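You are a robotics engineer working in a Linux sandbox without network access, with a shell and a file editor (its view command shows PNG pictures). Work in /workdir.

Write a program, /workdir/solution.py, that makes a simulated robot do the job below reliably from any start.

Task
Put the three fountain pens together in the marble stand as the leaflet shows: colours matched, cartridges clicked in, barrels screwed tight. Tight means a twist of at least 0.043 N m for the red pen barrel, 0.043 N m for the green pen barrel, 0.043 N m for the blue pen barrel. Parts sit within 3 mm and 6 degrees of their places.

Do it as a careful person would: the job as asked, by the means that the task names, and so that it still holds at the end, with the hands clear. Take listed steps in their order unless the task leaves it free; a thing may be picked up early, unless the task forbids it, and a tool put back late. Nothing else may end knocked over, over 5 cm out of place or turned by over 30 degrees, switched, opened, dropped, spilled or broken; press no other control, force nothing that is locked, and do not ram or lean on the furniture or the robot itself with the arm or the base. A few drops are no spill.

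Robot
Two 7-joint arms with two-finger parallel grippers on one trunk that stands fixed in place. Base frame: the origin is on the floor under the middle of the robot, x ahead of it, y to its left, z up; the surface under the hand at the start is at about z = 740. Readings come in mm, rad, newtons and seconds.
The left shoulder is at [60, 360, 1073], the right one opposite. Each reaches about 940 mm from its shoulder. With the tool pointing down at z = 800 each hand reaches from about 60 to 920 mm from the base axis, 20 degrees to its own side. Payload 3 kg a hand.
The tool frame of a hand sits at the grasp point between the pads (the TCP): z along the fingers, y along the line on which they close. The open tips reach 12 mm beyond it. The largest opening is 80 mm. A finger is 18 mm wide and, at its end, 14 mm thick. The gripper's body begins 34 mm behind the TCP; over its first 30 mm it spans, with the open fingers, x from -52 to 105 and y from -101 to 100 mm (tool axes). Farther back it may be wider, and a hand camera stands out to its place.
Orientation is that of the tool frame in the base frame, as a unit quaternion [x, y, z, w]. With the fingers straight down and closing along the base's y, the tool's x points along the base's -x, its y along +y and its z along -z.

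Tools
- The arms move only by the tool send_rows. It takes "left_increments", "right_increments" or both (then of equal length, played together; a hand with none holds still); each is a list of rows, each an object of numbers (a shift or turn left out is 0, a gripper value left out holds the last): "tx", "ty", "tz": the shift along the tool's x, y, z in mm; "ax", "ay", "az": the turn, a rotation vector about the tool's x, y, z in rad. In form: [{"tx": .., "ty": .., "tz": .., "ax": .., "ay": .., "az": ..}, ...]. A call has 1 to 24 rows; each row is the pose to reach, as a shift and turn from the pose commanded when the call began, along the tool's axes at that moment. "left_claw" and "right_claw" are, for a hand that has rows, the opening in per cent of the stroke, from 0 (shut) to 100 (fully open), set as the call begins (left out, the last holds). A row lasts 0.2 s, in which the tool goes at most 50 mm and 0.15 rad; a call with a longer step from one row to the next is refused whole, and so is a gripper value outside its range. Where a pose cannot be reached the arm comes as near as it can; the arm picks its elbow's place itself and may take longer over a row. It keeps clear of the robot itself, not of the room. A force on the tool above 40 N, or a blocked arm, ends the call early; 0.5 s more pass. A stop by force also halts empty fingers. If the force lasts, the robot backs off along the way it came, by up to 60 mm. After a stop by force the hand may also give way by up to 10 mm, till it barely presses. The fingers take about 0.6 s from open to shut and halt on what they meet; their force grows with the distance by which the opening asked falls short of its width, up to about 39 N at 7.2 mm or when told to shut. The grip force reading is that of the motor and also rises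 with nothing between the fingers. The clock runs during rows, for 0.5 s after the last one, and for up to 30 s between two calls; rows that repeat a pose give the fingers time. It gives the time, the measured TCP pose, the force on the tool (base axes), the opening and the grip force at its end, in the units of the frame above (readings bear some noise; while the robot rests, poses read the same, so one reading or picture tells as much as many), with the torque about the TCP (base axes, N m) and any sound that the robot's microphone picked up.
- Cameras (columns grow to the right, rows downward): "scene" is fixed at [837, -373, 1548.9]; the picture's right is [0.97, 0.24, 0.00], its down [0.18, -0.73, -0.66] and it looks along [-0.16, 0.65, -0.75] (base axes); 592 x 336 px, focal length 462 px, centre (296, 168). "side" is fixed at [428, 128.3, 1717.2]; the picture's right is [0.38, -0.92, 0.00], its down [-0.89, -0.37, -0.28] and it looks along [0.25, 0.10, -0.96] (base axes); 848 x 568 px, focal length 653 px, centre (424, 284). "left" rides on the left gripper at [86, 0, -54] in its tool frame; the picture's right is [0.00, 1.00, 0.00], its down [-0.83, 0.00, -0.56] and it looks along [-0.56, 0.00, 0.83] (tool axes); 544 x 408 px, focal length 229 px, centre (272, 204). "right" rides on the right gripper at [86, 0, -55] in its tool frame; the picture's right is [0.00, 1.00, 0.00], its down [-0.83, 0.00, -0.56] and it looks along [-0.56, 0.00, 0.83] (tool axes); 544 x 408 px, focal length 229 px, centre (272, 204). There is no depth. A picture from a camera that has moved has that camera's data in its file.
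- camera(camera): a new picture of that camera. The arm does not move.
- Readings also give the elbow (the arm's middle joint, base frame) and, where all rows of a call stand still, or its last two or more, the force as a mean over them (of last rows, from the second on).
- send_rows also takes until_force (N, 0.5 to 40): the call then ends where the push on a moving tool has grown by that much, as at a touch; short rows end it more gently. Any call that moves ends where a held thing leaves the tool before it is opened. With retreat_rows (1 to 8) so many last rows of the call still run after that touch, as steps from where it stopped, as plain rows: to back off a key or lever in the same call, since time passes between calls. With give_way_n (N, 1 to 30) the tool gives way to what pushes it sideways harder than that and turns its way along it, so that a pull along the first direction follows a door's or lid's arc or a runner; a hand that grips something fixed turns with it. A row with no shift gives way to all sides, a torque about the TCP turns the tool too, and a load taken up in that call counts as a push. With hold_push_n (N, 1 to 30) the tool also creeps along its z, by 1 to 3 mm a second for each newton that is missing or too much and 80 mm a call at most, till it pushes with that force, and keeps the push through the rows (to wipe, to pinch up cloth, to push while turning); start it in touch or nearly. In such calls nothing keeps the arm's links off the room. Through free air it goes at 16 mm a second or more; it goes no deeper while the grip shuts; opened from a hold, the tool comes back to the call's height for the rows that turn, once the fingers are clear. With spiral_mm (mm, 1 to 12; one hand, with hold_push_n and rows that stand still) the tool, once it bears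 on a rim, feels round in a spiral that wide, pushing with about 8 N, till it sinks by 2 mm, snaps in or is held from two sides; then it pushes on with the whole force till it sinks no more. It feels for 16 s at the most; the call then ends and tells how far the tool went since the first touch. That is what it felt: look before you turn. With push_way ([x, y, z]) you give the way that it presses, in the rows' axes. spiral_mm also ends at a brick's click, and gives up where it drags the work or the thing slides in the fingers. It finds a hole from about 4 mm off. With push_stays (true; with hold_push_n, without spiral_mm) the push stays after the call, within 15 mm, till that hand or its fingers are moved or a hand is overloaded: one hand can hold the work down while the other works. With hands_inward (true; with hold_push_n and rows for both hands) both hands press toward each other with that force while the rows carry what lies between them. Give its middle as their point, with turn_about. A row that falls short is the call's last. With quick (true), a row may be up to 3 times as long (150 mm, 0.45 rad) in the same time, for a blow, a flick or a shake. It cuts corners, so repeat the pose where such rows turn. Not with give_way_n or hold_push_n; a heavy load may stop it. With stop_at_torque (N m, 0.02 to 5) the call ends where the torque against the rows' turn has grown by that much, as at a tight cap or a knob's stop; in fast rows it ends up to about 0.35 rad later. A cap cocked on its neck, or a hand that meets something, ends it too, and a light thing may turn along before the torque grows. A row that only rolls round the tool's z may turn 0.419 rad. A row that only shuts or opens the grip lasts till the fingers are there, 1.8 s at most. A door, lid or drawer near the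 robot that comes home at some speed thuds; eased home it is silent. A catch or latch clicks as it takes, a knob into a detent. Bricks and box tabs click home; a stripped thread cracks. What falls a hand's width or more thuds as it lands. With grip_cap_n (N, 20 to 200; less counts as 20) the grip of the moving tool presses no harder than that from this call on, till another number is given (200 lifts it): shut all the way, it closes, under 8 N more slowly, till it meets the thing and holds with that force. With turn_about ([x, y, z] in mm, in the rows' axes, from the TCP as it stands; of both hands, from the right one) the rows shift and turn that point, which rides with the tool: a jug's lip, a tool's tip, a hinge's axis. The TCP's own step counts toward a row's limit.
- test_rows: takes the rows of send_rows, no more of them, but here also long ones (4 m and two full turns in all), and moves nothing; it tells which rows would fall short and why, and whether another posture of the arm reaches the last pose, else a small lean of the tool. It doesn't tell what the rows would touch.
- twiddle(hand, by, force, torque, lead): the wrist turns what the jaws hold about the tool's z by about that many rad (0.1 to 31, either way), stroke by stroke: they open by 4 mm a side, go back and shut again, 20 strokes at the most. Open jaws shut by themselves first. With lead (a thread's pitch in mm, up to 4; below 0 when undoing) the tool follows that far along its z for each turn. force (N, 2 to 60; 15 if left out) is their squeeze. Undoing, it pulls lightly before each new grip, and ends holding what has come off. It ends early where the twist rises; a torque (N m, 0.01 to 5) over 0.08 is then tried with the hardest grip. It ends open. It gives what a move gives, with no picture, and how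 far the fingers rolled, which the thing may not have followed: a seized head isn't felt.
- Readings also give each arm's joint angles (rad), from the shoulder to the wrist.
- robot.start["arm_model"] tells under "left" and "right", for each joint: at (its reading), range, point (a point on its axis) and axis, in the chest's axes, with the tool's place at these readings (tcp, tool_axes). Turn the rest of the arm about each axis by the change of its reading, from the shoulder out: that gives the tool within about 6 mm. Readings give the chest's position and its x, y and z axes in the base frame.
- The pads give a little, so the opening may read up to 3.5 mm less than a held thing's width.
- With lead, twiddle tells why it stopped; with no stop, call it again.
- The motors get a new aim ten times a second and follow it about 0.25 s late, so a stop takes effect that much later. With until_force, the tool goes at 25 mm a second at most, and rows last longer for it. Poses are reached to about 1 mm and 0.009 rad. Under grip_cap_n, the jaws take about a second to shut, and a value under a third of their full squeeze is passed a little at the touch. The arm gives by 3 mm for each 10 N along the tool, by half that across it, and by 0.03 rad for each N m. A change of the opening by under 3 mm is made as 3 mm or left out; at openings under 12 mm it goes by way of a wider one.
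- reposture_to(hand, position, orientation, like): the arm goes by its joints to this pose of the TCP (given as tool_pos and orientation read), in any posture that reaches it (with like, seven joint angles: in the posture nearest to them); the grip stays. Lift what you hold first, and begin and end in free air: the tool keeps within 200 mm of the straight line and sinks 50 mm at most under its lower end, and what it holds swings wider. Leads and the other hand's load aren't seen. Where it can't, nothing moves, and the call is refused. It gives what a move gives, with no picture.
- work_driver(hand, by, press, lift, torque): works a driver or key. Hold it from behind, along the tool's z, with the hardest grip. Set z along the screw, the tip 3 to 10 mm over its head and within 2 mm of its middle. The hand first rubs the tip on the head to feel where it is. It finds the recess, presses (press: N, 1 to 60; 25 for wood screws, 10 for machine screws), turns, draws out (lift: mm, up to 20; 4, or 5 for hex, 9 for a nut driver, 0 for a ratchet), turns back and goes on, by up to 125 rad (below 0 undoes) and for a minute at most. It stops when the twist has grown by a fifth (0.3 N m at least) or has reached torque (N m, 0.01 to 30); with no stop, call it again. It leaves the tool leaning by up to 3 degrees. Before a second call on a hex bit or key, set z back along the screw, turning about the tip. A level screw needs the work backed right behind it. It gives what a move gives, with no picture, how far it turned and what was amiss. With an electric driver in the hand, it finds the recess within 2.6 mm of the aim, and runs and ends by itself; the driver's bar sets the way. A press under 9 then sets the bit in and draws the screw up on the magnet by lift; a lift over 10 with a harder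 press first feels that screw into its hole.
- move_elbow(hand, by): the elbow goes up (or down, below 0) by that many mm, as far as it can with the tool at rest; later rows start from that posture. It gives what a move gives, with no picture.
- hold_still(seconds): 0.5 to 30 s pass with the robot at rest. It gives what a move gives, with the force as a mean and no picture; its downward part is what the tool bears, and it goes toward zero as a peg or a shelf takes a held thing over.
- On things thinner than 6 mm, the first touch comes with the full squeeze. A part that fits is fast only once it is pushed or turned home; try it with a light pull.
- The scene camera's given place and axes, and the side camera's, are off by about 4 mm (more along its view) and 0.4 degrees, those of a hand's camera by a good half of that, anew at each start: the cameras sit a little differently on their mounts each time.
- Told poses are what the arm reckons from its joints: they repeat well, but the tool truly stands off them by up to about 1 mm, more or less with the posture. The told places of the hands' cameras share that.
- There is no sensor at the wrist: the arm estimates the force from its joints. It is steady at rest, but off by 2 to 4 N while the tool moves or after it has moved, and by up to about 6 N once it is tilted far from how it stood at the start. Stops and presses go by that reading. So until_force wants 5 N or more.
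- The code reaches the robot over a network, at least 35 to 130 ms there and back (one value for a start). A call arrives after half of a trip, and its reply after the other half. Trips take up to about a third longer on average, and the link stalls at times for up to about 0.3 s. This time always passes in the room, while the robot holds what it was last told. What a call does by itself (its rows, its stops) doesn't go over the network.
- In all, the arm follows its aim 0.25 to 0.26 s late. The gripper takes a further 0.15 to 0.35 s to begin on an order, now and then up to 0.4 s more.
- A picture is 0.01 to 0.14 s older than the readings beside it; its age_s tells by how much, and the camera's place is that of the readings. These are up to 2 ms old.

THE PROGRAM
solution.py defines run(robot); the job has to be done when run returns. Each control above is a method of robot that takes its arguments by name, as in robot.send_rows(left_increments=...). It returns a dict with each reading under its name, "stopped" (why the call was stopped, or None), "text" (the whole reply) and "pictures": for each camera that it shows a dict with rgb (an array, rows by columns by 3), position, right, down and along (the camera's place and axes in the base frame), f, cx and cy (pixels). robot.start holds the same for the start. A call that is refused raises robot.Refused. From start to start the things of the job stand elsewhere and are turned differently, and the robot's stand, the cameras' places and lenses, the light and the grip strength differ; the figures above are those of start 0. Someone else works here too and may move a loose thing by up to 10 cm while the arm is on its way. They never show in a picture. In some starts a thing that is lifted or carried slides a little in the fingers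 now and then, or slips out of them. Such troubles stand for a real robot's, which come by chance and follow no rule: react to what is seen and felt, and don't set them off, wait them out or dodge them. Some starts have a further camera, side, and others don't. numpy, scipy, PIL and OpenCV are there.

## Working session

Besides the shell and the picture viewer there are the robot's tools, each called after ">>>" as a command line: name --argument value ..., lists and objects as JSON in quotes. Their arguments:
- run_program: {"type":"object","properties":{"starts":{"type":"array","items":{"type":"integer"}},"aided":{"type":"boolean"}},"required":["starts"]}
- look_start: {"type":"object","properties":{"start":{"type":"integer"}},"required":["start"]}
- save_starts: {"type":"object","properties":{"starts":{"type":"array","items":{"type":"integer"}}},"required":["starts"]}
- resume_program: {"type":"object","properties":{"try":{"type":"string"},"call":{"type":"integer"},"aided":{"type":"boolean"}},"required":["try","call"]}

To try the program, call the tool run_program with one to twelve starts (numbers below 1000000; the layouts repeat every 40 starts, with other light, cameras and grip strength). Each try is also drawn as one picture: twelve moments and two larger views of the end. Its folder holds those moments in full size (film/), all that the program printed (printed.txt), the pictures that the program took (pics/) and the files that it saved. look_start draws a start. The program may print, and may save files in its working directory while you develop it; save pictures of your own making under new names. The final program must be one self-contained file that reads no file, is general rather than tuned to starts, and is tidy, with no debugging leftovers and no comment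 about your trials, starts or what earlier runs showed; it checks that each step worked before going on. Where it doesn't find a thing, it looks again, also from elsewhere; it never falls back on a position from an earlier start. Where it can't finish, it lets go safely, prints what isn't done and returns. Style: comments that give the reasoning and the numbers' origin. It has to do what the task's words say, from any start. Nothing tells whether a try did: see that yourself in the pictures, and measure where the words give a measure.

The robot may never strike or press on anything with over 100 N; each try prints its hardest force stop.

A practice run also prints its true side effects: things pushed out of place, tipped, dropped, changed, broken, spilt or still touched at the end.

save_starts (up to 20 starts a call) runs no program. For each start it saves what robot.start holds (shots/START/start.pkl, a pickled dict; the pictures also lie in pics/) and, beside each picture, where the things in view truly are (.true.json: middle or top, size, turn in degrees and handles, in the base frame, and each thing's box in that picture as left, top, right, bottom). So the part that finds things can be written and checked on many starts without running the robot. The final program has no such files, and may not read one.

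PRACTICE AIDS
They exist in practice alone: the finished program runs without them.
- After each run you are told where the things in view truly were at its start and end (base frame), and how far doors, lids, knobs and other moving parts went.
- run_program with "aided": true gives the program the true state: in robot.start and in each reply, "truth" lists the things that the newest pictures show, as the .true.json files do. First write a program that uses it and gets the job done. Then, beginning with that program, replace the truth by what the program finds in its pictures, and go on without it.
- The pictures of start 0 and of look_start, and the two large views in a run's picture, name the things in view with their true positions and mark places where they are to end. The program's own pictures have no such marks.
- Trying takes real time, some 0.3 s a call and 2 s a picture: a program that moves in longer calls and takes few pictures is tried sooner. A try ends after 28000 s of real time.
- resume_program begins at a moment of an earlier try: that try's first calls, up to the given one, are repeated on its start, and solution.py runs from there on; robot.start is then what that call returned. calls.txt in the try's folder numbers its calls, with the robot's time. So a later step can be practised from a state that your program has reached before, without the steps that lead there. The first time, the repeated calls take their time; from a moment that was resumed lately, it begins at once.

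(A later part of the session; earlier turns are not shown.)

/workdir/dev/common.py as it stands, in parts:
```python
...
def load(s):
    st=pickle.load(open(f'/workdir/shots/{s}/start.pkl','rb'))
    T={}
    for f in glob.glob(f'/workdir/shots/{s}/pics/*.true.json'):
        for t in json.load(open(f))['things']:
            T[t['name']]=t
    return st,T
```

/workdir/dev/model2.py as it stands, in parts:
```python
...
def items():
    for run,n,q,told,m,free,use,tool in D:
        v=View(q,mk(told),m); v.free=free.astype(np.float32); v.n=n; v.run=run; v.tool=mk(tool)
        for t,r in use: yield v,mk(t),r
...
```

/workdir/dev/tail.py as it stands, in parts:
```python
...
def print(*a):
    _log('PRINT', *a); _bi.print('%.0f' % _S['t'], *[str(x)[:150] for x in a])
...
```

View /workdir/dev/m.png

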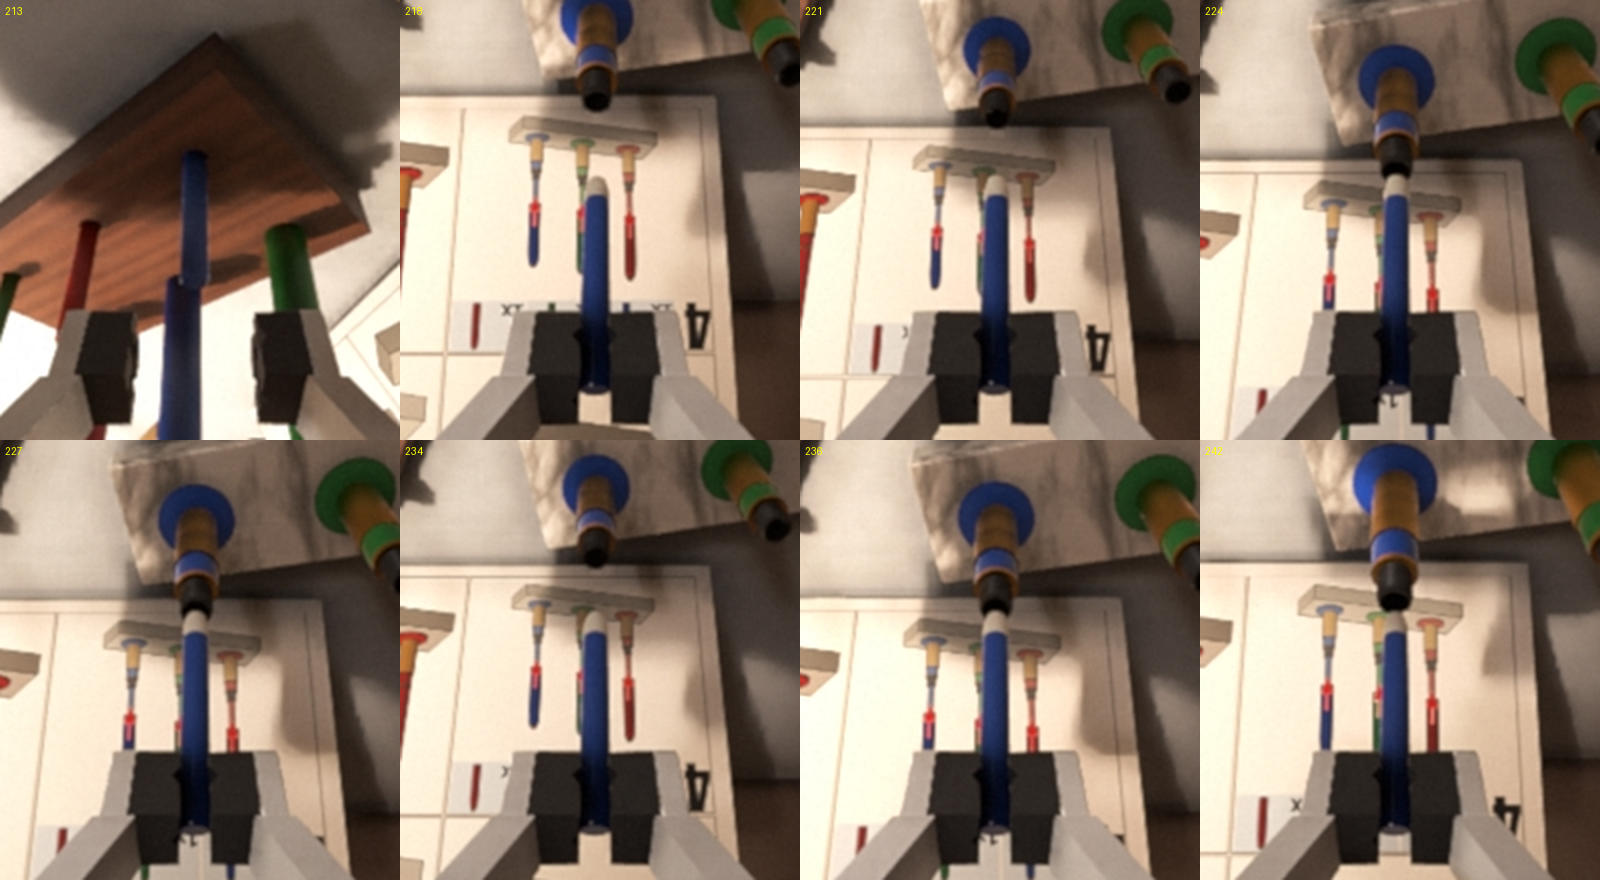

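```bash
cd /workdir && head -c 600 shots/0/pics/000_scene.true.json; echo; python3 - <<'E'
import json
for s in range(40):
    for cam in ('scene','side','left','right'):
        try: t=json.load(open(f'/workdir/shots/{s}/pics/000_{cam}.true.json'))
        except Exception: continue
        things=t if isinstance(t,list) else t.get('things',t)
        hit=[x for x in (things if isinstance(things,list) else things.values()) if 'marble' in str(x)]
        if hit:
            print(s,[v for k,v in hit[0].items() if k.startswith('middle') or k.startswith('turn')],end=' | ');break
E
cmp solution.py final.py && cmp solution.py runs/043_start4004/solution.py && echo same
```

```text
{"time_s": 0.0, "things": [{"name": "marble pen stand", "centre": [797.0, 98.0, 771.0], "size": [200.0, 60.0, 62.0], "yaw": 96.0, "tilt": 0, "foot_top_z": [740.0, 802.0], "box": [313, 213, 352, 311]}, {"name": "red nib section", "centre": [732.0, 311.0, 761.0], "size": [15.0, 15.0, 62.0], "yaw": -104.0, "tilt": 90, "foot_top_z": [754.0, 769.0], "box": [311, 166, 337, 178]}, {"name": "green nib section", "centre": [756.0, 408.0, 761.0], "size": [15.0, 15.0, 62.0], "yaw": -104.0, "tilt": 90, "foot_top_z": [754.0, 769.0], "box": [330, 139, 354, 150]}, {"name": "blue nib section", "centre": [744.0
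0 [] | 1 [] | 2 [] | 3 [] | 4 [] | 5 [] | 6 [] | 7 [] | 8 [] | 9 [] | 10 [] | 11 [] | 12 [] | 13 [] | 14 [] | 15 [] | 16 [] | 17 [] | 18 [] | 19 [] | 20 [] | 21 [] | 22 [] | 23 [] | 24 [] | 25 [] | 26 [] | 27 [] | 28 [] | 29 [] | 30 [] | 31 [] | 32 [] | 33 [] | 34 [] | 35 [] | 36 [] | 37 [] | 38 [] | 39 [] | same
```

```bash
cd /workdir && python3 - <<'E'
import json,math
out=[]
for s in range(40):
    for cam in ('scene','side','left','right'):
        try: t=json.load(open(f'/workdir/shots/{s}/pics/000_{cam}.true.json'))
        except Exception: continue
        hit=[x for x in t['things'] if 'marble' in x['name']]
        if hit:
            c=hit[0]['centre'];out.append((round(math.hypot(c[0]-60,abs(c[1])-360)),s,c[:2],hit[0]['yaw']));break
for o in sorted(out,reverse=True)[:8]: print(o)
E
grep -n "def within_reach" -A32 src/e_scene.py; grep -n "def plan_drag" -A32 src/e_scene.py
```

```text
(869, 9, [911.0, -183.0], -178.0)
(808, 30, [791.0, 15.0], 85.0)
(800, 7, [846.0, -211.0], 53.0)
(795, 33, [777.0, -16.0], 89.0)
(786, 34, [759.0, 0.0], 88.0)
(784, 6, [798.0, 94.0], 69.0)
(782, 0, [797.0, 98.0], 96.0)
(779, 39, [751.0, 1.0], -103.0)
366:def within_reach(scene, arms, colour):
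367-    """Whether a hand can set the pen's parts in, with some reach to spare for turning them."""
368-    return all(min(min(pitch_costs(scene, arm, (kind, colour)).values()) for arm in arms) < 3
369-               for kind in KINDS if (kind, colour) not in scene.fast)
370-
371-
372-def can_drag(scene):
373-    """A cartridge is in the way of a hand that would take hold of its socket."""
374-    return any(('cartridge', colour) not in scene.seated for colour in COLOURS)
375-
376-
377-def plan_drag(scene, arm):
378-    """The socket to pull the stand by, the grasp on it, and a shift of 40 toward the shoulder
379-    that keeps the stand clear of the other things. The nearest socket pulls it straight."""
380-    # A socket is gripped like a section whose top is level with the rim.
381-    down = (RIM_HEIGHT - HALF_LENGTH['section'] - SEATED['section']) * UP
382-    sockets = [scene.seat(('section', colour)).shifted(down)
383-               for colour in COLOURS if ('cartridge', colour) not in scene.seated]
384-    socket = min(sockets, key=lambda socket: norm(socket.place - arm.shoulder))
385-    others = np.vstack([scene.holders(), *(part.balls() for part in scene.loose.values())])
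386-
387-    def hindrance(angle):
388-        moved = scene.stand.balls()[:, None, :2] - 40 * (turn(angle * UP) @ arm.outward(socket.place))[:2]
389-        return max(25 - np.linalg.norm(moved - others[:, :2], axis=2).min(), 0) + 5 * abs(angle)
390-
391-    shift = -40 * turn(min(np.arange(-45, 46, 15) * DEGREE, key=hindrance) * UP) @ arm.outward(socket.place)
392-    return socket, plan_regrip(scene, [arm], socket)[1], shift
393-
394-
395-def plan_stroke(scene, arms, colour):
396-    """The arm and the grasps, in the barrel's axes, of one clockwise stroke about the pen. It is
397-    as long as reach and room allow, and as one call has rows for."""
398-    barrel, plans = scene.seat(('barrel', colour)), []
377:def plan_drag(scene, arm):
378-    """The socket to pull the stand by, the grasp on it, and a shift of 40 toward the shoulder
379-    that keeps the stand clear of the other things. The nearest socket pulls it straight."""
380-    # A socket is gripped like a section whose top is level with the rim.
381-    down = (RIM_HEIGHT - HALF_LENGTH['section'] - SEATED['section']) * UP
382-    sockets = [scene.seat(('section', colour)).shifted(down)
383-               for colour in COLOURS if ('cartridge', colour) not in scene.seated]
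384-    socket = min(sockets, key=lambda socket: norm(socket.place - arm.shoulder))
385-    others = np.vstack([scene.holders(), *(part.balls() for part in scene.loose.values())])
386-
387-    def hindrance(angle):
388-        moved = scene.stand.balls()[:, None, :2] - 40 * (turn(angle * UP) @ arm.outward(socket.place))[:2]
389-        return max(25 - np.linalg.norm(moved - others[:, :2], axis=2).min(), 0) + 5 * abs(angle)
390-
391-    shift = -40 * turn(min(np.arange(-45, 46, 15) * DEGREE, key=hindrance) * UP) @ arm.outward(socket.place)
392-    return socket, plan_regrip(scene, [arm], socket)[1], shift
393-
394-
395-def plan_stroke(scene, arms, colour):
396-    """The arm and the grasps, in the barrel's axes, of one clockwise stroke about the pen. It is
397-    as long as reach and room allow, and as one call has rows for."""
398-    barrel, plans = scene.seat(('barrel', colour)), []
399-    for arm, pitch in itertools.product(arms, PITCHES):
400-        ring = [grasp(top_grip('barrel', pitch) - 1, pitch, -a) for a in np.arange(48) * STROKE_STEP]
401-        costs = np.tile(rate(scene, arm, barrel, [barrel @ way for way in ring], rise=40), 2)
402-        for first, count in itertools.product(range(48), range(5, 22, 2)):
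403-            cost = costs[first:first + count].mean() + lean_cost(pitch) + 60 / count
404-            plans.append((cost + 5 * (arm is not arms[0]), arm, (2 * ring)[first:first + count]))
405-    cost, arm, stroke = min(plans, key=lambda plan: plan[0])
406-    if np.isinf(cost):
407-        raise Trouble(f'no hand can turn the {barrel}')
408-    return arm, stroke
409-
```

>>> run_program --starts '[4009,4023,4035,4037,4038,4039,4000,4001,4002,4003,4013,4014]'

```text
start 4009: the program ran to its end; ended at 1177 s after 666 calls; force stops 0; side effects: none; picture: runs/044_start4009/film.png
truly, at the start (base frame, mm): marble pen stand middle [911.0, -183.0, 771.0], turned -178.0 degrees; red nib section middle [695.0, -104.0, 761.0], turned -139.0 degrees; green nib section middle [770.0, -38.0, 761.0], turned -139.0 degrees; blue nib section middle [732.0, -71.0, 761.0], turned -139.0 degrees; red ink cartridge middle [570.0, -259.0, 775.0], turned 135.0 degrees; red pen barrel middle [569.0, -330.0, 805.0], turned 135.0 degrees; green ink cartridge middle [534.0, -294.0, 775.0], turned 135.0 degrees; green pen barrel middle [641.0, -259.0, 805.0], turned 135.0 degrees; blue ink cartridge middle [606.0, -224.0, 775.0], turned 135.0 degrees; blue pen barrel middle [605.0, -295.0, 805.0], turned 135.0 degrees; shop door lever middle [821.0, 271.0, 1021.0], turned to -0.0 degrees (shut 0.0, open 40.0); dispenser cheek middle [523.0, -474.0, 766.0], turned -128.0 degrees; dispenser cheek middle [456.0, -491.0, 766.0], turned -142.0 degrees; peg block middle [588.0, -277.0, 759.0], turned -135.0 degrees; spindle knob middle [389.0, -559.0, 756.0], turned 135.0 degrees; shop door middle [617.0, 475.0, 999.0], turned to 0.0 degrees (shut 0.0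, open 100.0)
truly, at the end (base frame, mm): marble pen stand middle [797.0, -209.0, 771.0], turned -179.0 degrees; red nib section middle [864.0, -208.0, 797.0], turned 156.0 degrees; green nib section middle [796.0, -209.0, 797.0], turned 101.0 degrees; blue nib section middle [729.0, -211.0, 797.0], turned 138.0 degrees; red ink cartridge middle [864.0, -208.0, 846.0], turned 74.0 degrees; red pen barrel middle [864.0, -208.0, 860.0], turned 168.0 degrees; green ink cartridge middle [796.0, -209.0, 846.0], turned 24.0 degrees; green pen barrel middle [796.0, -209.0, 860.0], turned 133.0 degrees; blue ink cartridge middle [729.0, -211.0, 846.0], turned 49.0 degrees; blue pen barrel middle [729.0, -211.0, 860.0], turned 94.0 degrees; shop door middle [617.0, 475.0, 999.0], turned to 0.0 degrees (shut 0.0, open 100.0); peg block middle [588.0, -277.0, 759.0], turned -135.0 degrees; dispenser cheek middle [523.0, -474.0, 766.0], turned -128.0 degrees; dispenser cheek middle [456.0, -491.0, 766.0], turned -142.0 degrees; shop door lever middle [821.0, 271.0, 1021.0], turned to -0.0 degrees (shut 0.0, open 40.0); spindle knob middle [389.0, -559.0, 756.0], turned 135.0 degrees
truly, parts that move: shop door lever turns from 0 (shut) to 40 (open) degrees: -0 at the start, -0 to -0 on the way, -0 at the end; shop door turns from 0 (shut) to 100 (open) degrees: 0 at the start, 0 to 0 on the way, 0 at the end
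all three pens are put together

start 4023: the program ran to its end; ended at 904 s after 526 calls; force stops 0; side effects: none; picture: runs/044_start4023/film.png
truly, at the start (base frame, mm): marble pen stand middle [670.0, -447.0, 771.0], turned 60.0 degrees; red nib section middle [740.0, -177.0, 761.0], turned -103.0 degrees; green nib section middle [763.0, -80.0, 761.0], turned -103.0 degrees; blue nib section middle [751.0, -129.0, 761.0], turned -103.0 degrees; red ink cartridge middle [537.0, -253.0, 775.0], turned 138.0 degrees; red pen barrel middle [541.0, -323.0, 805.0], turned 138.0 degrees; green ink cartridge middle [503.0, -290.0, 775.0], turned 138.0 degrees; green pen barrel middle [607.0, -249.0, 805.0], turned 138.0 degrees; blue ink cartridge middle [570.0, -215.0, 775.0], turned 138.0 degrees; blue pen barrel middle [574.0, -286.0, 805.0], turned 138.0 degrees; dispenser cheek middle [453.0, -544.0, 766.0], turned -128.0 degrees; dispenser cheek middle [385.0, -562.0, 766.0], turned -142.0 degrees; shop door lever middle [750.0, 200.0, 1021.0], turned to -0.0 degrees (shut 0.0, open 40.0); peg block middle [555.0, -269.0, 759.0], turned -132.0 degrees; spindle knob middle [318.0, -629.0, 756.0], turned 135.0 degrees; tape rail middle [495.0, -636.0, 752.0], turned -140.0 degrees
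truly, at the end (base frame, mm): marble pen stand middle [670.0, -447.0, 771.0], turned 60.0 degrees; red nib section middle [635.0, -505.0, 797.0], turned 3.0 degrees; green nib section middle [669.0, -446.0, 797.0], turned 109.0 degrees; blue nib section middle [704.0, -388.0, 797.0], turned 114.0 degrees; red ink cartridge middle [635.0, -505.0, 846.0], turned -65.0 degrees; red pen barrel middle [635.0, -505.0, 860.0], turned -75.0 degrees; green ink cartridge middle [669.0, -446.0, 846.0], turned -12.0 degrees; green pen barrel middle [669.0, -446.0, 860.0], turned -10.0 degrees; blue ink cartridge middle [704.0, -388.0, 846.0], turned 43.0 degrees; blue pen barrel middle [704.0, -388.0, 860.0], turned -15.0 degrees; shop door middle [546.0, 404.0, 999.0], turned to 0.0 degrees (shut 0.0, open 100.0); peg block middle [555.0, -270.0, 759.0], turned -132.0 degrees; shop door lever middle [750.0, 200.0, 1021.0], turned to -0.0 degrees (shut 0.0, open 40.0); dispenser cheek middle [453.0, -544.0, 766.0], turned -128.0 degrees; dispenser cheek middle [385.0, -562.0, 766.0], turned -142.0 degrees
truly, parts that move: shop door lever turns from 0 (shut) to 40 (open) degrees: -0 at the start, -0 to -0 on the way, -0 at the end; shop door turns from 0 (shut) to 100 (open) degrees: 0 at the start, 0 to 0 on the way, 0 at the end
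all three pens are put together

start 4035: the program ran to its end; ended at 1040 s after 542 calls; force stops 0; side effects: none; picture: runs/044_start4035/film.png
truly, at the start (base frame, mm): marble pen stand middle [806.0, -313.0, 771.0], turned -107.0 degrees; red nib section middle [696.0, -153.0, 761.0], turned -134.0 degrees; green nib section middle [765.0, -80.0, 761.0], turned -134.0 degrees; blue nib section middle [730.0, -116.0, 761.0], turned -134.0 degrees; red ink cartridge middle [588.0, -277.0, 775.0], turned 120.0 degrees; red pen barrel middle [570.0, -345.0, 805.0], turned 120.0 degrees; green ink cartridge middle [545.0, -302.0, 775.0], turned 120.0 degrees; green pen barrel middle [656.0, -295.0, 805.0], turned 120.0 degrees; blue ink cartridge middle [631.0, -251.0, 775.0], turned 120.0 degrees; blue pen barrel middle [613.0, -320.0, 805.0], turned 120.0 degrees; shop door lever middle [750.0, 200.0, 1021.0], turned to -0.0 degrees (shut 0.0, open 40.0); dispenser cheek middle [453.0, -544.0, 766.0], turned -128.0 degrees; dispenser cheek middle [385.0, -562.0, 766.0], turned -142.0 degrees; pen rest middle [737.0, -123.0, 749.0], turned -134.0 degrees; tape rail middle [495.0, -636.0, 752.0], turned -140.0 degrees; peg block middle [601.0, -298.0, 759.0], turned -150.0 degrees
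truly, at the end (base frame, mm): marble pen stand middle [806.0, -313.0, 771.0], turned -107.0 degrees; red nib section middle [827.0, -248.0, 797.0], turned 133.0 degrees; green nib section middle [806.0, -313.0, 797.0], turned 131.0 degrees; blue nib section middle [786.0, -378.0, 797.0], turned 80.0 degrees; red ink cartridge middle [827.0, -248.0, 846.0], turned 44.0 degrees; red pen barrel middle [827.0, -248.0, 860.0], turned -17.0 degrees; green ink cartridge middle [806.0, -313.0, 846.0], turned 48.0 degrees; green pen barrel middle [806.0, -313.0, 860.0], turned 4.0 degrees; blue ink cartridge middle [786.0, -378.0, 846.0], turned -17.0 degrees; blue pen barrel middle [786.0, -378.0, 860.0], turned -64.0 degrees; shop door middle [546.0, 404.0, 999.0], turned to 0.0 degrees (shut 0.0, open 100.0); shop door lever middle [750.0, 200.0, 1021.0], turned to -0.0 degrees (shut 0.0, open 40.0); peg block middle [600.0, -298.0, 759.0], turned -150.0 degrees; dispenser cheek middle [453.0, -544.0, 766.0], turned -128.0 degrees; dispenser cheek middle [385.0, -562.0, 766.0], turned -142.0 degrees
truly, parts that move: shop door lever turns from 0 (shut) to 40 (open) degrees: -0 at the start, -0 to -0 on the way, -0 at the end; shop door turns from 0 (shut) to 100 (open) degrees: 0 at the start, 0 to 0 on the way, 0 at the end
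all three pens are put together

start 4037: the program ran to its end; ended at 929 s after 532 calls; force stops 0; side effects: none; picture: runs/044_start4037/film.png
truly, at the start (base frame, mm): marble pen stand middle [732.0, 269.0, 771.0], turned 98.0 degrees; red nib section middle [628.0, 219.0, 761.0], turned -89.0 degrees; green nib section middle [627.0, 319.0, 761.0], turned -89.0 degrees; blue nib section middle [627.0, 269.0, 761.0], turned -89.0 degrees; red ink cartridge middle [599.0, -10.0, 775.0], turned 152.0 degrees; red pen barrel middle [619.0, -78.0, 805.0], turned 152.0 degrees; green ink cartridge middle [575.0, -54.0, 775.0], turned 152.0 degrees; green pen barrel middle [666.0, 10.0, 805.0], turned 152.0 degrees; blue ink cartridge middle [622.0, 34.0, 775.0], turned 152.0 degrees; blue pen barrel middle [643.0, -34.0, 805.0], turned 152.0 degrees; shop door lever middle [389.0, 572.0, 1021.0], turned to -0.0 degrees (shut 0.0, open 40.0); dispenser cheek middle [670.0, -225.0, 766.0], turned -97.0 degrees; dispenser cheek middle [705.0, -165.0, 766.0], turned -83.0 degrees; spindle knob middle [670.0, -320.0, 756.0], turned -180.0 degrees; tape rail middle [800.0, -200.0, 752.0], turned -95.0 degrees; tape spindle middle [670.0, -420.0, 809.0], turned -180.0 degrees
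truly, at the end (base frame, mm): marble pen stand middle [732.0, 269.0, 771.0], turned 97.0 degrees; red nib section middle [741.0, 201.0, 797.0], turned 114.0 degrees; green nib section middle [732.0, 269.0, 797.0], turned 131.0 degrees; blue nib section middle [723.0, 336.0, 797.0], turned 147.0 degrees; red ink cartridge middle [741.0, 201.0, 846.0], turned 33.0 degrees; red pen barrel middle [741.0, 201.0, 860.0], turned -14.0 degrees; green ink cartridge middle [732.0, 269.0, 846.0], turned 15.0 degrees; green pen barrel middle [732.0, 269.0, 860.0], turned -4.0 degrees; blue ink cartridge middle [723.0, 336.0, 846.0], turned 95.0 degrees; blue pen barrel middle [723.0, 336.0, 860.0], turned 34.0 degrees; tape spindle middle [670.0, -420.0, 809.0], turned -180.0 degrees; pen rest middle [636.0, 267.0, 749.0], turned -89.0 degrees; spindle knob middle [670.0, -320.0, 756.0], turned -180.0 degrees; dispenser cheek middle [670.0, -225.0, 766.0], turned -97.0 degrees; dispenser cheek middle [705.0, -165.0, 766.0], turned -83.0 degrees
truly, parts that move: shop door lever turns from 0 (shut) to 40 (open) degrees: -0 at the start, -0 to -0 on the way, -0 at the end; shop door turns from 0 (shut) to 100 (open) degrees: 0 at the start, 0 to 0 on the way, 0 at the end
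all three pens are put together

start 4038: the program ran to its end; ended at 981 s after 549 calls; force stops 0; side effects: none; picture: runs/044_start4038/film.png
truly, at the start (base frame, mm): marble pen stand middle [816.0, 357.0, 771.0], turned 95.0 degrees; red nib section middle [627.0, 208.0, 761.0], turned -71.0 degrees; green nib section middle [595.0, 302.0, 761.0], turned -71.0 degrees; blue nib section middle [611.0, 255.0, 761.0], turned -71.0 degrees; red ink cartridge middle [629.0, 54.0, 775.0], turned 169.0 degrees; red pen barrel middle [668.0, -5.0, 805.0], turned 169.0 degrees; green ink cartridge middle [619.0, 5.0, 775.0], turned 169.0 degrees; green pen barrel middle [687.0, 93.0, 805.0], turned 169.0 degrees; blue ink cartridge middle [638.0, 103.0, 775.0], turned 169.0 degrees; blue pen barrel middle [678.0, 44.0, 805.0], turned 169.0 degrees; shop door lever middle [389.0, 572.0, 1021.0], turned to -0.0 degrees (shut 0.0, open 40.0); pen rest middle [619.0, 258.0, 749.0], turned -71.0 degrees; dispenser cheek middle [670.0, -225.0, 766.0], turned -97.0 degrees; dispenser cheek middle [705.0, -165.0, 766.0], turned -83.0 degrees; peg block middle [653.0, 49.0, 759.0], turned -101.0 degrees; spindle knob middle [670.0, -320.0, 756.0], turned -180.0 degrees
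truly, at the end (base frame, mm): marble pen stand middle [816.0, 357.0, 771.0], turned 95.0 degrees; red nib section middle [821.0, 289.0, 797.0], turned 161.0 degrees; green nib section middle [815.0, 357.0, 797.0], turned 144.0 degrees; blue nib section middle [810.0, 424.0, 797.0], turned -173.0 degrees; red ink cartridge middle [821.0, 289.0, 846.0], turned 53.0 degrees; red pen barrel middle [821.0, 289.0, 860.0], turned 108.0 degrees; green ink cartridge middle [815.0, 357.0, 846.0], turned 28.0 degrees; green pen barrel middle [815.0, 357.0, 860.0], turned -13.0 degrees; blue ink cartridge middle [810.0, 424.0, 846.0], turned 135.0 degrees; blue pen barrel middle [810.0, 424.0, 860.0], turned 153.0 degrees; shop door lever middle [389.0, 572.0, 1021.0], turned to -0.0 degrees (shut 0.0, open 40.0); pen rest middle [620.0, 257.0, 749.0], turned -72.0 degrees; dispenser cheek middle [670.0, -225.0, 766.0], turned -97.0 degrees; spindle knob middle [670.0, -320.0, 756.0], turned -180.0 degrees; tape spindle middle [670.0, -420.0, 809.0], turned -180.0 degrees; dispenser cheek middle [705.0, -165.0, 766.0], turned -83.0 degrees
truly, parts that move: shop door lever turns from 0 (shut) to 40 (open) degrees: -0 at the start, -0 to -0 on the way, -0 at the end
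all three pens are put together

start 4039: the program ran to its end; ended at 1069 s after 555 calls; force stops 0; side effects: none; picture: runs/044_start4039/film.png
truly, at the start (base frame, mm): marble pen stand middle [751.0, 1.0, 771.0], turned -103.0 degrees; red nib section middle [729.0, 187.0, 761.0], turned -101.0 degrees; green nib section middle [748.0, 285.0, 761.0], turned -101.0 degrees; blue nib section middle [739.0, 236.0, 761.0], turned -101.0 degrees; red ink cartridge middle [612.0, 56.0, 775.0], turned 179.0 degrees; red pen barrel middle [661.0, 5.0, 805.0], turned 179.0 degrees; green ink cartridge middle [611.0, 6.0, 775.0], turned 179.0 degrees; green pen barrel middle [663.0, 105.0, 805.0], turned 179.0 degrees; blue ink cartridge middle [613.0, 106.0, 775.0], turned 179.0 degrees; blue pen barrel middle [662.0, 55.0, 805.0], turned 179.0 degrees; shop door lever middle [389.0, 572.0, 1021.0], turned to -0.0 degrees (shut 0.0, open 40.0); dispenser cheek middle [670.0, -225.0, 766.0], turned -97.0 degrees; pen rest middle [748.0, 234.0, 749.0], turned -101.0 degrees; dispenser cheek middle [705.0, -165.0, 766.0], turned -83.0 degrees; peg block middle [637.0, 55.0, 759.0], turned -91.0 degrees; spindle knob middle [670.0, -320.0, 756.0], turned -180.0 degrees
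truly, at the end (base frame, mm): marble pen stand middle [751.0, 1.0, 771.0], turned -103.0 degrees; red nib section middle [766.0, 67.0, 797.0], turned 113.0 degrees; green nib section middle [751.0, 1.0, 797.0], turned 145.0 degrees; blue nib section middle [735.0, -65.0, 797.0], turned 107.0 degrees; red ink cartridge middle [766.0, 67.0, 846.0], turned 38.0 degrees; red pen barrel middle [766.0, 67.0, 860.0], turned 11.0 degrees; green ink cartridge middle [751.0, 1.0, 846.0], turned 4.0 degrees; green pen barrel middle [751.0, 1.0, 860.0], turned 34.0 degrees; blue ink cartridge middle [735.0, -65.0, 846.0], turned 35.0 degrees; blue pen barrel middle [735.0, -65.0, 860.0], turned 64.0 degrees; shop door lever middle [389.0, 572.0, 1021.0], turned to -0.0 degrees (shut 0.0, open 40.0); tape spindle middle [670.0, -420.0, 809.0], turned -180.0 degrees; spindle knob middle [670.0, -320.0, 756.0], turned -180.0 degrees; dispenser cheek middle [670.0, -225.0, 766.0], turned -97.0 degrees; dispenser cheek middle [705.0, -165.0, 766.0], turned -83.0 degrees
truly, parts that move: shop door lever turns from 0 (shut) to 40 (open) degrees: -0 at the start, -0 to -0 on the way, -0 at the end
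all three pens are put together

start 4000: the program ran to its end; ended at 1071 s after 571 calls; force stops 0; side effects: none; picture: runs/044_start4000/film.png
truly, at the start (base frame, mm): marble pen stand middle [797.0, 98.0, 771.0], turned 96.0 degrees; red nib section middle [732.0, 311.0, 761.0], turned -104.0 degrees; green nib section middle [756.0, 408.0, 761.0], turned -104.0 degrees; blue nib section middle [744.0, 359.0, 761.0], turned -104.0 degrees; red ink cartridge middle [666.0, 93.0, 775.0], turned -178.0 degrees; red pen barrel middle [718.0, 44.0, 805.0], turned -178.0 degrees; green ink cartridge middle [668.0, 43.0, 775.0], turned -178.0 degrees; green pen barrel middle [714.0, 144.0, 805.0], turned -178.0 degrees; blue ink cartridge middle [664.0, 143.0, 775.0], turned -178.0 degrees; blue pen barrel middle [716.0, 94.0, 805.0], turned -178.0 degrees; shop door lever middle [389.0, 572.0, 1021.0], turned to -0.0 degrees (shut 0.0, open 40.0); pen rest middle [752.0, 357.0, 749.0], turned -104.0 degrees; peg block middle [691.0, 94.0, 759.0], turned -88.0 degrees; dispenser cheek middle [670.0, -225.0, 766.0], turned -97.0 degrees; dispenser cheek middle [705.0, -165.0, 766.0], turned -83.0 degrees
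truly, at the end (base frame, mm): marble pen stand middle [797.0, 98.0, 771.0], turned 96.0 degrees; red nib section middle [804.0, 30.0, 797.0], turned 154.0 degrees; green nib section middle [797.0, 98.0, 797.0], turned 113.0 degrees; blue nib section middle [790.0, 166.0, 797.0], turned 132.0 degrees; red ink cartridge middle [804.0, 30.0, 846.0], turned 52.0 degrees; red pen barrel middle [804.0, 30.0, 860.0], turned 17.0 degrees; green ink cartridge middle [797.0, 98.0, 846.0], turned 38.0 degrees; green pen barrel middle [797.0, 98.0, 860.0], turned 81.0 degrees; blue ink cartridge middle [790.0, 166.0, 846.0], turned 54.0 degrees; blue pen barrel middle [790.0, 166.0, 860.0], turned 34.0 degrees; tape spindle middle [670.0, -420.0, 809.0], turned -180.0 degrees; spindle knob middle [670.0, -320.0, 756.0], turned -180.0 degrees; dispenser cheek middle [670.0, -225.0, 766.0], turned -97.0 degrees; dispenser cheek middle [705.0, -165.0, 766.0], turned -83.0 degrees
truly, parts that move: shop door lever turns from 0 (shut) to 40 (open) degrees: -0 at the start, -0 to -0 on the way, -0 at the end
all three pens are put together

start 4001: the program ran to its end; ended at 966 s after 519 calls; force stops 0; side effects: none; picture: runs/044_start4001/film.png
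truly, at the start (base frame, mm): marble pen stand middle [737.0, 251.0, 771.0], turned 85.0 degrees; red nib section middle [627.0, 165.0, 761.0], turned -93.0 degrees; green nib section middle [632.0, 265.0, 761.0], turned -93.0 degrees; blue nib section middle [630.0, 215.0, 761.0], turned -93.0 degrees; red ink cartridge middle [685.0, 4.0, 775.0], turned -160.0 degrees; red pen barrel middle [749.0, -26.0, 805.0], turned -160.0 degrees; green ink cartridge middle [703.0, -43.0, 775.0], turned -160.0 degrees; green pen barrel middle [715.0, 68.0, 805.0], turned -160.0 degrees; blue ink cartridge middle [668.0, 51.0, 775.0], turned -160.0 degrees; blue pen barrel middle [732.0, 21.0, 805.0], turned -160.0 degrees; dispenser cheek middle [670.0, -225.0, 766.0], turned -97.0 degrees; dispenser cheek middle [705.0, -165.0, 766.0], turned -83.0 degrees; spindle knob middle [670.0, -320.0, 756.0], turned 180.0 degrees; pen rest middle [638.0, 215.0, 749.0], turned -93.0 degrees; peg block middle [709.0, 13.0, 759.0], turned -70.0 degrees; tape rail middle [800.0, -200.0, 752.0], turned -95.0 degrees
truly, at the end (base frame, mm): marble pen stand middle [737.0, 251.0, 771.0], turned 85.0 degrees; red nib section middle [731.0, 183.0, 797.0], turned 151.0 degrees; green nib section middle [737.0, 251.0, 797.0], turned 126.0 degrees; blue nib section middle [743.0, 318.0, 797.0], turned 163.0 degrees; red ink cartridge middle [731.0, 183.0, 846.0], turned 56.0 degrees; red pen barrel middle [731.0, 183.0, 860.0], turned 116.0 degrees; green ink cartridge middle [737.0, 251.0, 846.0], turned 47.0 degrees; green pen barrel middle [737.0, 251.0, 860.0], turned -13.0 degrees; blue ink cartridge middle [743.0, 318.0, 846.0], turned 80.0 degrees; blue pen barrel middle [743.0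, 318.0, 860.0], turned 137.0 degrees; shop door lever middle [389.0, 572.0, 1021.0], turned to -0.0 degrees (shut 0.0, open 40.0); pen rest middle [638.0, 214.0, 749.0], turned -93.0 degrees; dispenser cheek middle [670.0, -225.0, 766.0], turned -97.0 degrees; spindle knob middle [670.0, -320.0, 756.0], turned 180.0 degrees; tape spindle middle [670.0, -420.0, 809.0], turned 180.0 degrees; dispenser cheek middle [705.0, -165.0, 766.0], turned -83.0 degrees
truly, parts that move: shop door turns from 0 (shut) to 100 (open) degrees: 0 at the start, 0 to 0 on the way, 0 at the end; shop door lever turns from 0 (shut) to 40 (open) degrees: -0 at the start, -0 to -0 on the way, -0 at the end
all three pens are put together

start 4002: the program ran to its end; ended at 956 s after 522 calls; force stops 0; side effects: none; picture: runs/044_start4002/film.png
truly, at the start (base frame, mm): marble pen stand middle [749.0, 268.0, 771.0], turned -73.0 degrees; red nib section middle [568.0, 249.0, 761.0], turned -93.0 degrees; green nib section middle [573.0, 349.0, 761.0], turned -93.0 degrees; blue nib section middle [570.0, 299.0, 761.0], turned -93.0 degrees; red ink cartridge middle [646.0, 59.0, 775.0], turned -178.0 degrees; red pen barrel middle [697.0, 11.0, 805.0], turned -178.0 degrees; green ink cartridge middle [647.0, 9.0, 775.0], turned -178.0 degrees; green pen barrel middle [695.0, 111.0, 805.0], turned -178.0 degrees; blue ink cartridge middle [645.0, 109.0, 775.0], turned -178.0 degrees; blue pen barrel middle [696.0, 61.0, 805.0], turned -178.0 degrees; pen rest middle [579.0, 298.0, 749.0], turned -93.0 degrees; shop door lever middle [389.0, 572.0, 1021.0], turned to -0.0 degrees (shut 0.0, open 40.0); dispenser cheek middle [670.0, -225.0, 766.0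], turned -97.0 degrees; dispenser cheek middle [705.0, -165.0, 766.0], turned -83.0 degrees; peg block middle [671.0, 60.0, 759.0], turned -88.0 degrees; spindle knob middle [670.0, -320.0, 756.0], turned 180.0 degrees
truly, at the end (base frame, mm): marble pen stand middle [749.0, 268.0, 771.0], turned -73.0 degrees; red nib section middle [729.0, 333.0, 797.0], turned 126.0 degrees; green nib section middle [748.0, 268.0, 797.0], turned 122.0 degrees; blue nib section middle [768.0, 203.0, 797.0], turned 120.0 degrees; red ink cartridge middle [729.0, 333.0, 846.0], turned 33.0 degrees; red pen barrel middle [729.0, 333.0, 860.0], turned 93.0 degrees; green ink cartridge middle [748.0, 268.0, 846.0], turned 17.0 degrees; green pen barrel middle [748.0, 268.0, 860.0], turned 33.0 degrees; blue ink cartridge middle [768.0, 203.0, 846.0], turned 78.0 degrees; blue pen barrel middle [768.0, 203.0, 860.0], turned 93.0 degrees; shop door lever middle [389.0, 572.0, 1021.0], turned to -0.0 degrees (shut 0.0, open 40.0); pen rest middle [579.0, 298.0, 749.0], turned -93.0 degrees; dispenser cheek middle [670.0, -225.0, 766.0], turned -97.0 degrees; spindle knob middle [670.0, -320.0, 756.0], turned 180.0 degrees; tape spindle middle [670.0, -420.0, 809.0], turned 180.0 degrees; dispenser cheek middle [705.0, -165.0, 766.0], turned -83.0 degrees
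truly, parts that move: shop door lever turns from 0 (shut) to 40 (open) degrees: -0 at the start, -0 to -0 on the way, -0 at the end
all three pens are put together

start 4003: the program ran to its end; ended at 912 s after 522 calls; force stops 0; side effects: none; picture: runs/044_start4003/film.png
truly, at the start (base frame, mm): marble pen stand middle [800.0, 274.0, 771.0], turned 71.0 degrees; red nib section middle [663.0, 354.0, 761.0], turned -97.0 degrees; green nib section middle [675.0, 453.0, 761.0], turned -97.0 degrees; blue nib section middle [669.0, 403.0, 761.0], turned -97.0 degrees; red ink cartridge middle [586.0, 182.0, 775.0], turned 169.0 degrees; red pen barrel middle [625.0, 124.0, 805.0], turned 169.0 degrees; green ink cartridge middle [576.0, 133.0, 775.0], turned 169.0 degrees; green pen barrel middle [644.0, 222.0, 805.0], turned 169.0 degrees; blue ink cartridge middle [595.0, 231.0, 775.0], turned 169.0 degrees; blue pen barrel middle [635.0, 173.0, 805.0], turned 169.0 degrees; shop door lever middle [389.0, 622.0, 1021.0], turned to -0.0 degrees (shut 0.0, open 40.0); dispenser cheek middle [705.0, -115.0, 766.0], turned -83.0 degrees; dispenser cheek middle [670.0, -175.0, 766.0], turned -97.0 degrees; peg block middle [610.0, 178.0, 759.0], turned -101.0 degrees; tape rail middle [800.0, -150.0, 752.0], turned -95.0 degrees; spindle knob middle [670.0, -270.0, 756.0], turned -180.0 degrees
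truly, at the end (base frame, mm): marble pen stand middle [800.0, 274.0, 771.0], turned 71.0 degrees; red nib section middle [778.0, 209.0, 797.0], turned 119.0 degrees; green nib section middle [800.0, 274.0, 797.0], turned 120.0 degrees; blue nib section middle [822.0, 338.0, 797.0], turned 147.0 degrees; red ink cartridge middle [778.0, 209.0, 846.0], turned 56.0 degrees; red pen barrel middle [778.0, 209.0, 860.0], turned 19.0 degrees; green ink cartridge middle [800.0, 274.0, 846.0], turned 33.0 degrees; green pen barrel middle [800.0, 274.0, 860.0], turned 34.0 degrees; blue ink cartridge middle [822.0, 338.0, 846.0], turned 83.0 degrees; blue pen barrel middle [822.0, 338.0, 860.0], turned 4.0 degrees; shop door lever middle [389.0, 622.0, 1021.0], turned to -0.0 degrees (shut 0.0, open 40.0); peg block middle [610.0, 178.0, 759.0], turned -101.0 degrees; tape spindle middle [670.0, -370.0, 809.0], turned -180.0 degrees; pen rest middle [678.0, 400.0, 749.0], turned -98.0 degrees; dispenser cheek middle [670.0, -175.0, 766.0], turned -97.0 degrees; spindle knob middle [670.0, -270.0, 756.0], turned -180.0 degrees
truly, parts that move: shop door lever turns from 0 (shut) to 40 (open) degrees: -0 at the start, -0 to -0 on the way, -0 at the end
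all three pens are put together

start 4013: the program ran to its end; ended at 1053 s after 586 calls; force stops 0; side effects: none; picture: runs/044_start4013/film.png
truly, at the start (base frame, mm): marble pen stand middle [771.0, 170.0, 771.0], turned 107.0 degrees; red nib section middle [743.0, 337.0, 761.0], turned -88.0 degrees; green nib section middle [740.0, 437.0, 761.0], turned -88.0 degrees; blue nib section middle [741.0, 387.0, 761.0], turned -88.0 degrees; red ink cartridge middle [729.0, -46.0, 775.0], turned -165.0 degrees; red pen barrel middle [790.0, -81.0, 805.0], turned -165.0 degrees; green ink cartridge middle [742.0, -94.0, 775.0], turned -165.0 degrees; green pen barrel middle [764.0, 15.0, 805.0], turned -165.0 degrees; blue ink cartridge middle [716.0, 2.0, 775.0], turned -165.0 degrees; blue pen barrel middle [777.0, -33.0, 805.0], turned -165.0 degrees; dispenser cheek middle [670.0, -225.0, 766.0], turned -97.0 degrees; dispenser cheek middle [705.0, -165.0, 766.0], turned -83.0 degrees; spindle knob middle [670.0, -320.0, 756.0], turned 180.0 degrees; tape spindle middle [670.0, -420.0, 809.0], turned 180.0 degrees; peg block middle [753.0, -39.0, 759.0], turned -75.0 degrees; tape rail middle [800.0, -200.0, 752.0], turned -95.0 degrees
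truly, at the end (base frame, mm): marble pen stand middle [771.0, 169.0, 771.0], turned 107.0 degrees; red nib section middle [791.0, 104.0, 797.0], turned 147.0 degrees; green nib section middle [771.0, 169.0, 797.0], turned 114.0 degrees; blue nib section middle [751.0, 234.0, 797.0], turned 128.0 degrees; red ink cartridge middle [791.0, 104.0, 846.0], turned 32.0 degrees; red pen barrel middle [791.0, 104.0, 860.0], turned 85.0 degrees; green ink cartridge middle [771.0, 169.0, 846.0], turned 50.0 degrees; green pen barrel middle [771.0, 169.0, 860.0], turned 125.0 degrees; blue ink cartridge middle [751.0, 234.0, 846.0], turned 32.0 degrees; blue pen barrel middle [751.0, 234.0, 860.0], turned 64.0 degrees; shop door lever middle [389.0, 572.0, 1021.0], turned to -0.0 degrees (shut 0.0, open 40.0); tape spindle middle [670.0, -420.0, 809.0], turned 180.0 degrees; spindle knob middle [670.0, -320.0, 756.0], turned 180.0 degrees; dispenser cheek middle [670.0, -225.0, 766.0], turned -97.0 degrees; dispenser cheek middle [705.0, -165.0, 766.0], turned -83.0 degrees
truly, parts that move: shop door lever turns from 0 (shut) to 40 (open) degrees: -0 at the start, -0 to -0 on the way, -0 at the end
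the red section has slipped out of the left hand
something is in the way of the left hand at the red section
all three pens are put together

start 4014: the program ran to its end; ended at 915 s after 522 calls; force stops 0; side effects: none; picture: runs/044_start4014/film.png
truly, at the start (base frame, mm): marble pen stand middle [754.0, 327.0, 771.0], turned -98.0 degrees; red nib section middle [572.0, 302.0, 761.0], turned -114.0 degrees; green nib section middle [612.0, 394.0, 761.0], turned -114.0 degrees; blue nib section middle [592.0, 348.0, 761.0], turned -114.0 degrees; red ink cartridge middle [676.0, 109.0, 775.0], turned -168.0 degrees; red pen barrel middle [736.0, 71.0, 805.0], turned -168.0 degrees; green ink cartridge middle [687.0, 61.0, 775.0], turned -168.0 degrees; green pen barrel middle [715.0, 169.0, 805.0], turned -168.0 degrees; blue ink cartridge middle [666.0, 158.0, 775.0], turned -168.0 degrees; blue pen barrel middle [725.0, 120.0, 805.0], turned -168.0 degrees; shop door lever middle [389.0, 622.0, 1021.0], turned to -0.0 degrees (shut 0.0, open 40.0); dispenser cheek middle [705.0, -115.0, 766.0], turned -83.0 degrees; pen rest middle [600.0, 344.0, 749.0], turned -114.0 degrees; peg block middle [701.0, 115.0, 759.0], turned -78.0 degrees; dispenser cheek middle [670.0, -175.0, 766.0], turned -97.0 degrees; shop door middle [100.0, 622.0, 999.0], turned to 0.0 degrees (shut 0.0, open 100.0)
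truly, at the end (base frame, mm): marble pen stand middle [754.0, 327.0, 771.0], turned -98.0 degrees; red nib section middle [763.0, 395.0, 797.0], turned -171.0 degrees; green nib section middle [754.0, 327.0, 797.0], turned 124.0 degrees; blue nib section middle [745.0, 260.0, 797.0], turned 118.0 degrees; red ink cartridge middle [763.0, 395.0, 846.0], turned 91.0 degrees; red pen barrel middle [763.0, 395.0, 860.0], turned 145.0 degrees; green ink cartridge middle [754.0, 327.0, 846.0], turned 26.0 degrees; green pen barrel middle [754.0, 327.0, 860.0], turned 110.0 degrees; blue ink cartridge middle [745.0, 260.0, 846.0], turned 33.0 degrees; blue pen barrel middle [745.0, 260.0, 860.0], turned 35.0 degrees; shop door lever middle [389.0, 622.0, 1021.0], turned to -0.0 degrees (shut 0.0, open 40.0); pen rest middle [600.0, 343.0, 749.0], turned -114.0 degrees; tape spindle middle [670.0, -370.0, 809.0], turned -180.0 degrees; dispenser cheek middle [670.0, -175.0, 766.0], turned -97.0 degrees; spindle knob middle [670.0, -270.0, 756.0], turned -180.0 degrees
truly, parts that move: shop door lever turns from 0 (shut) to 40 (open) degrees: -0 at the start, -0 to -0 on the way, -0 at the end; shop door turns from 0 (shut) to 100 (open) degrees: 0 at the start, 0 to 0 on the way, 0 at the end
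all three pens are put together
```

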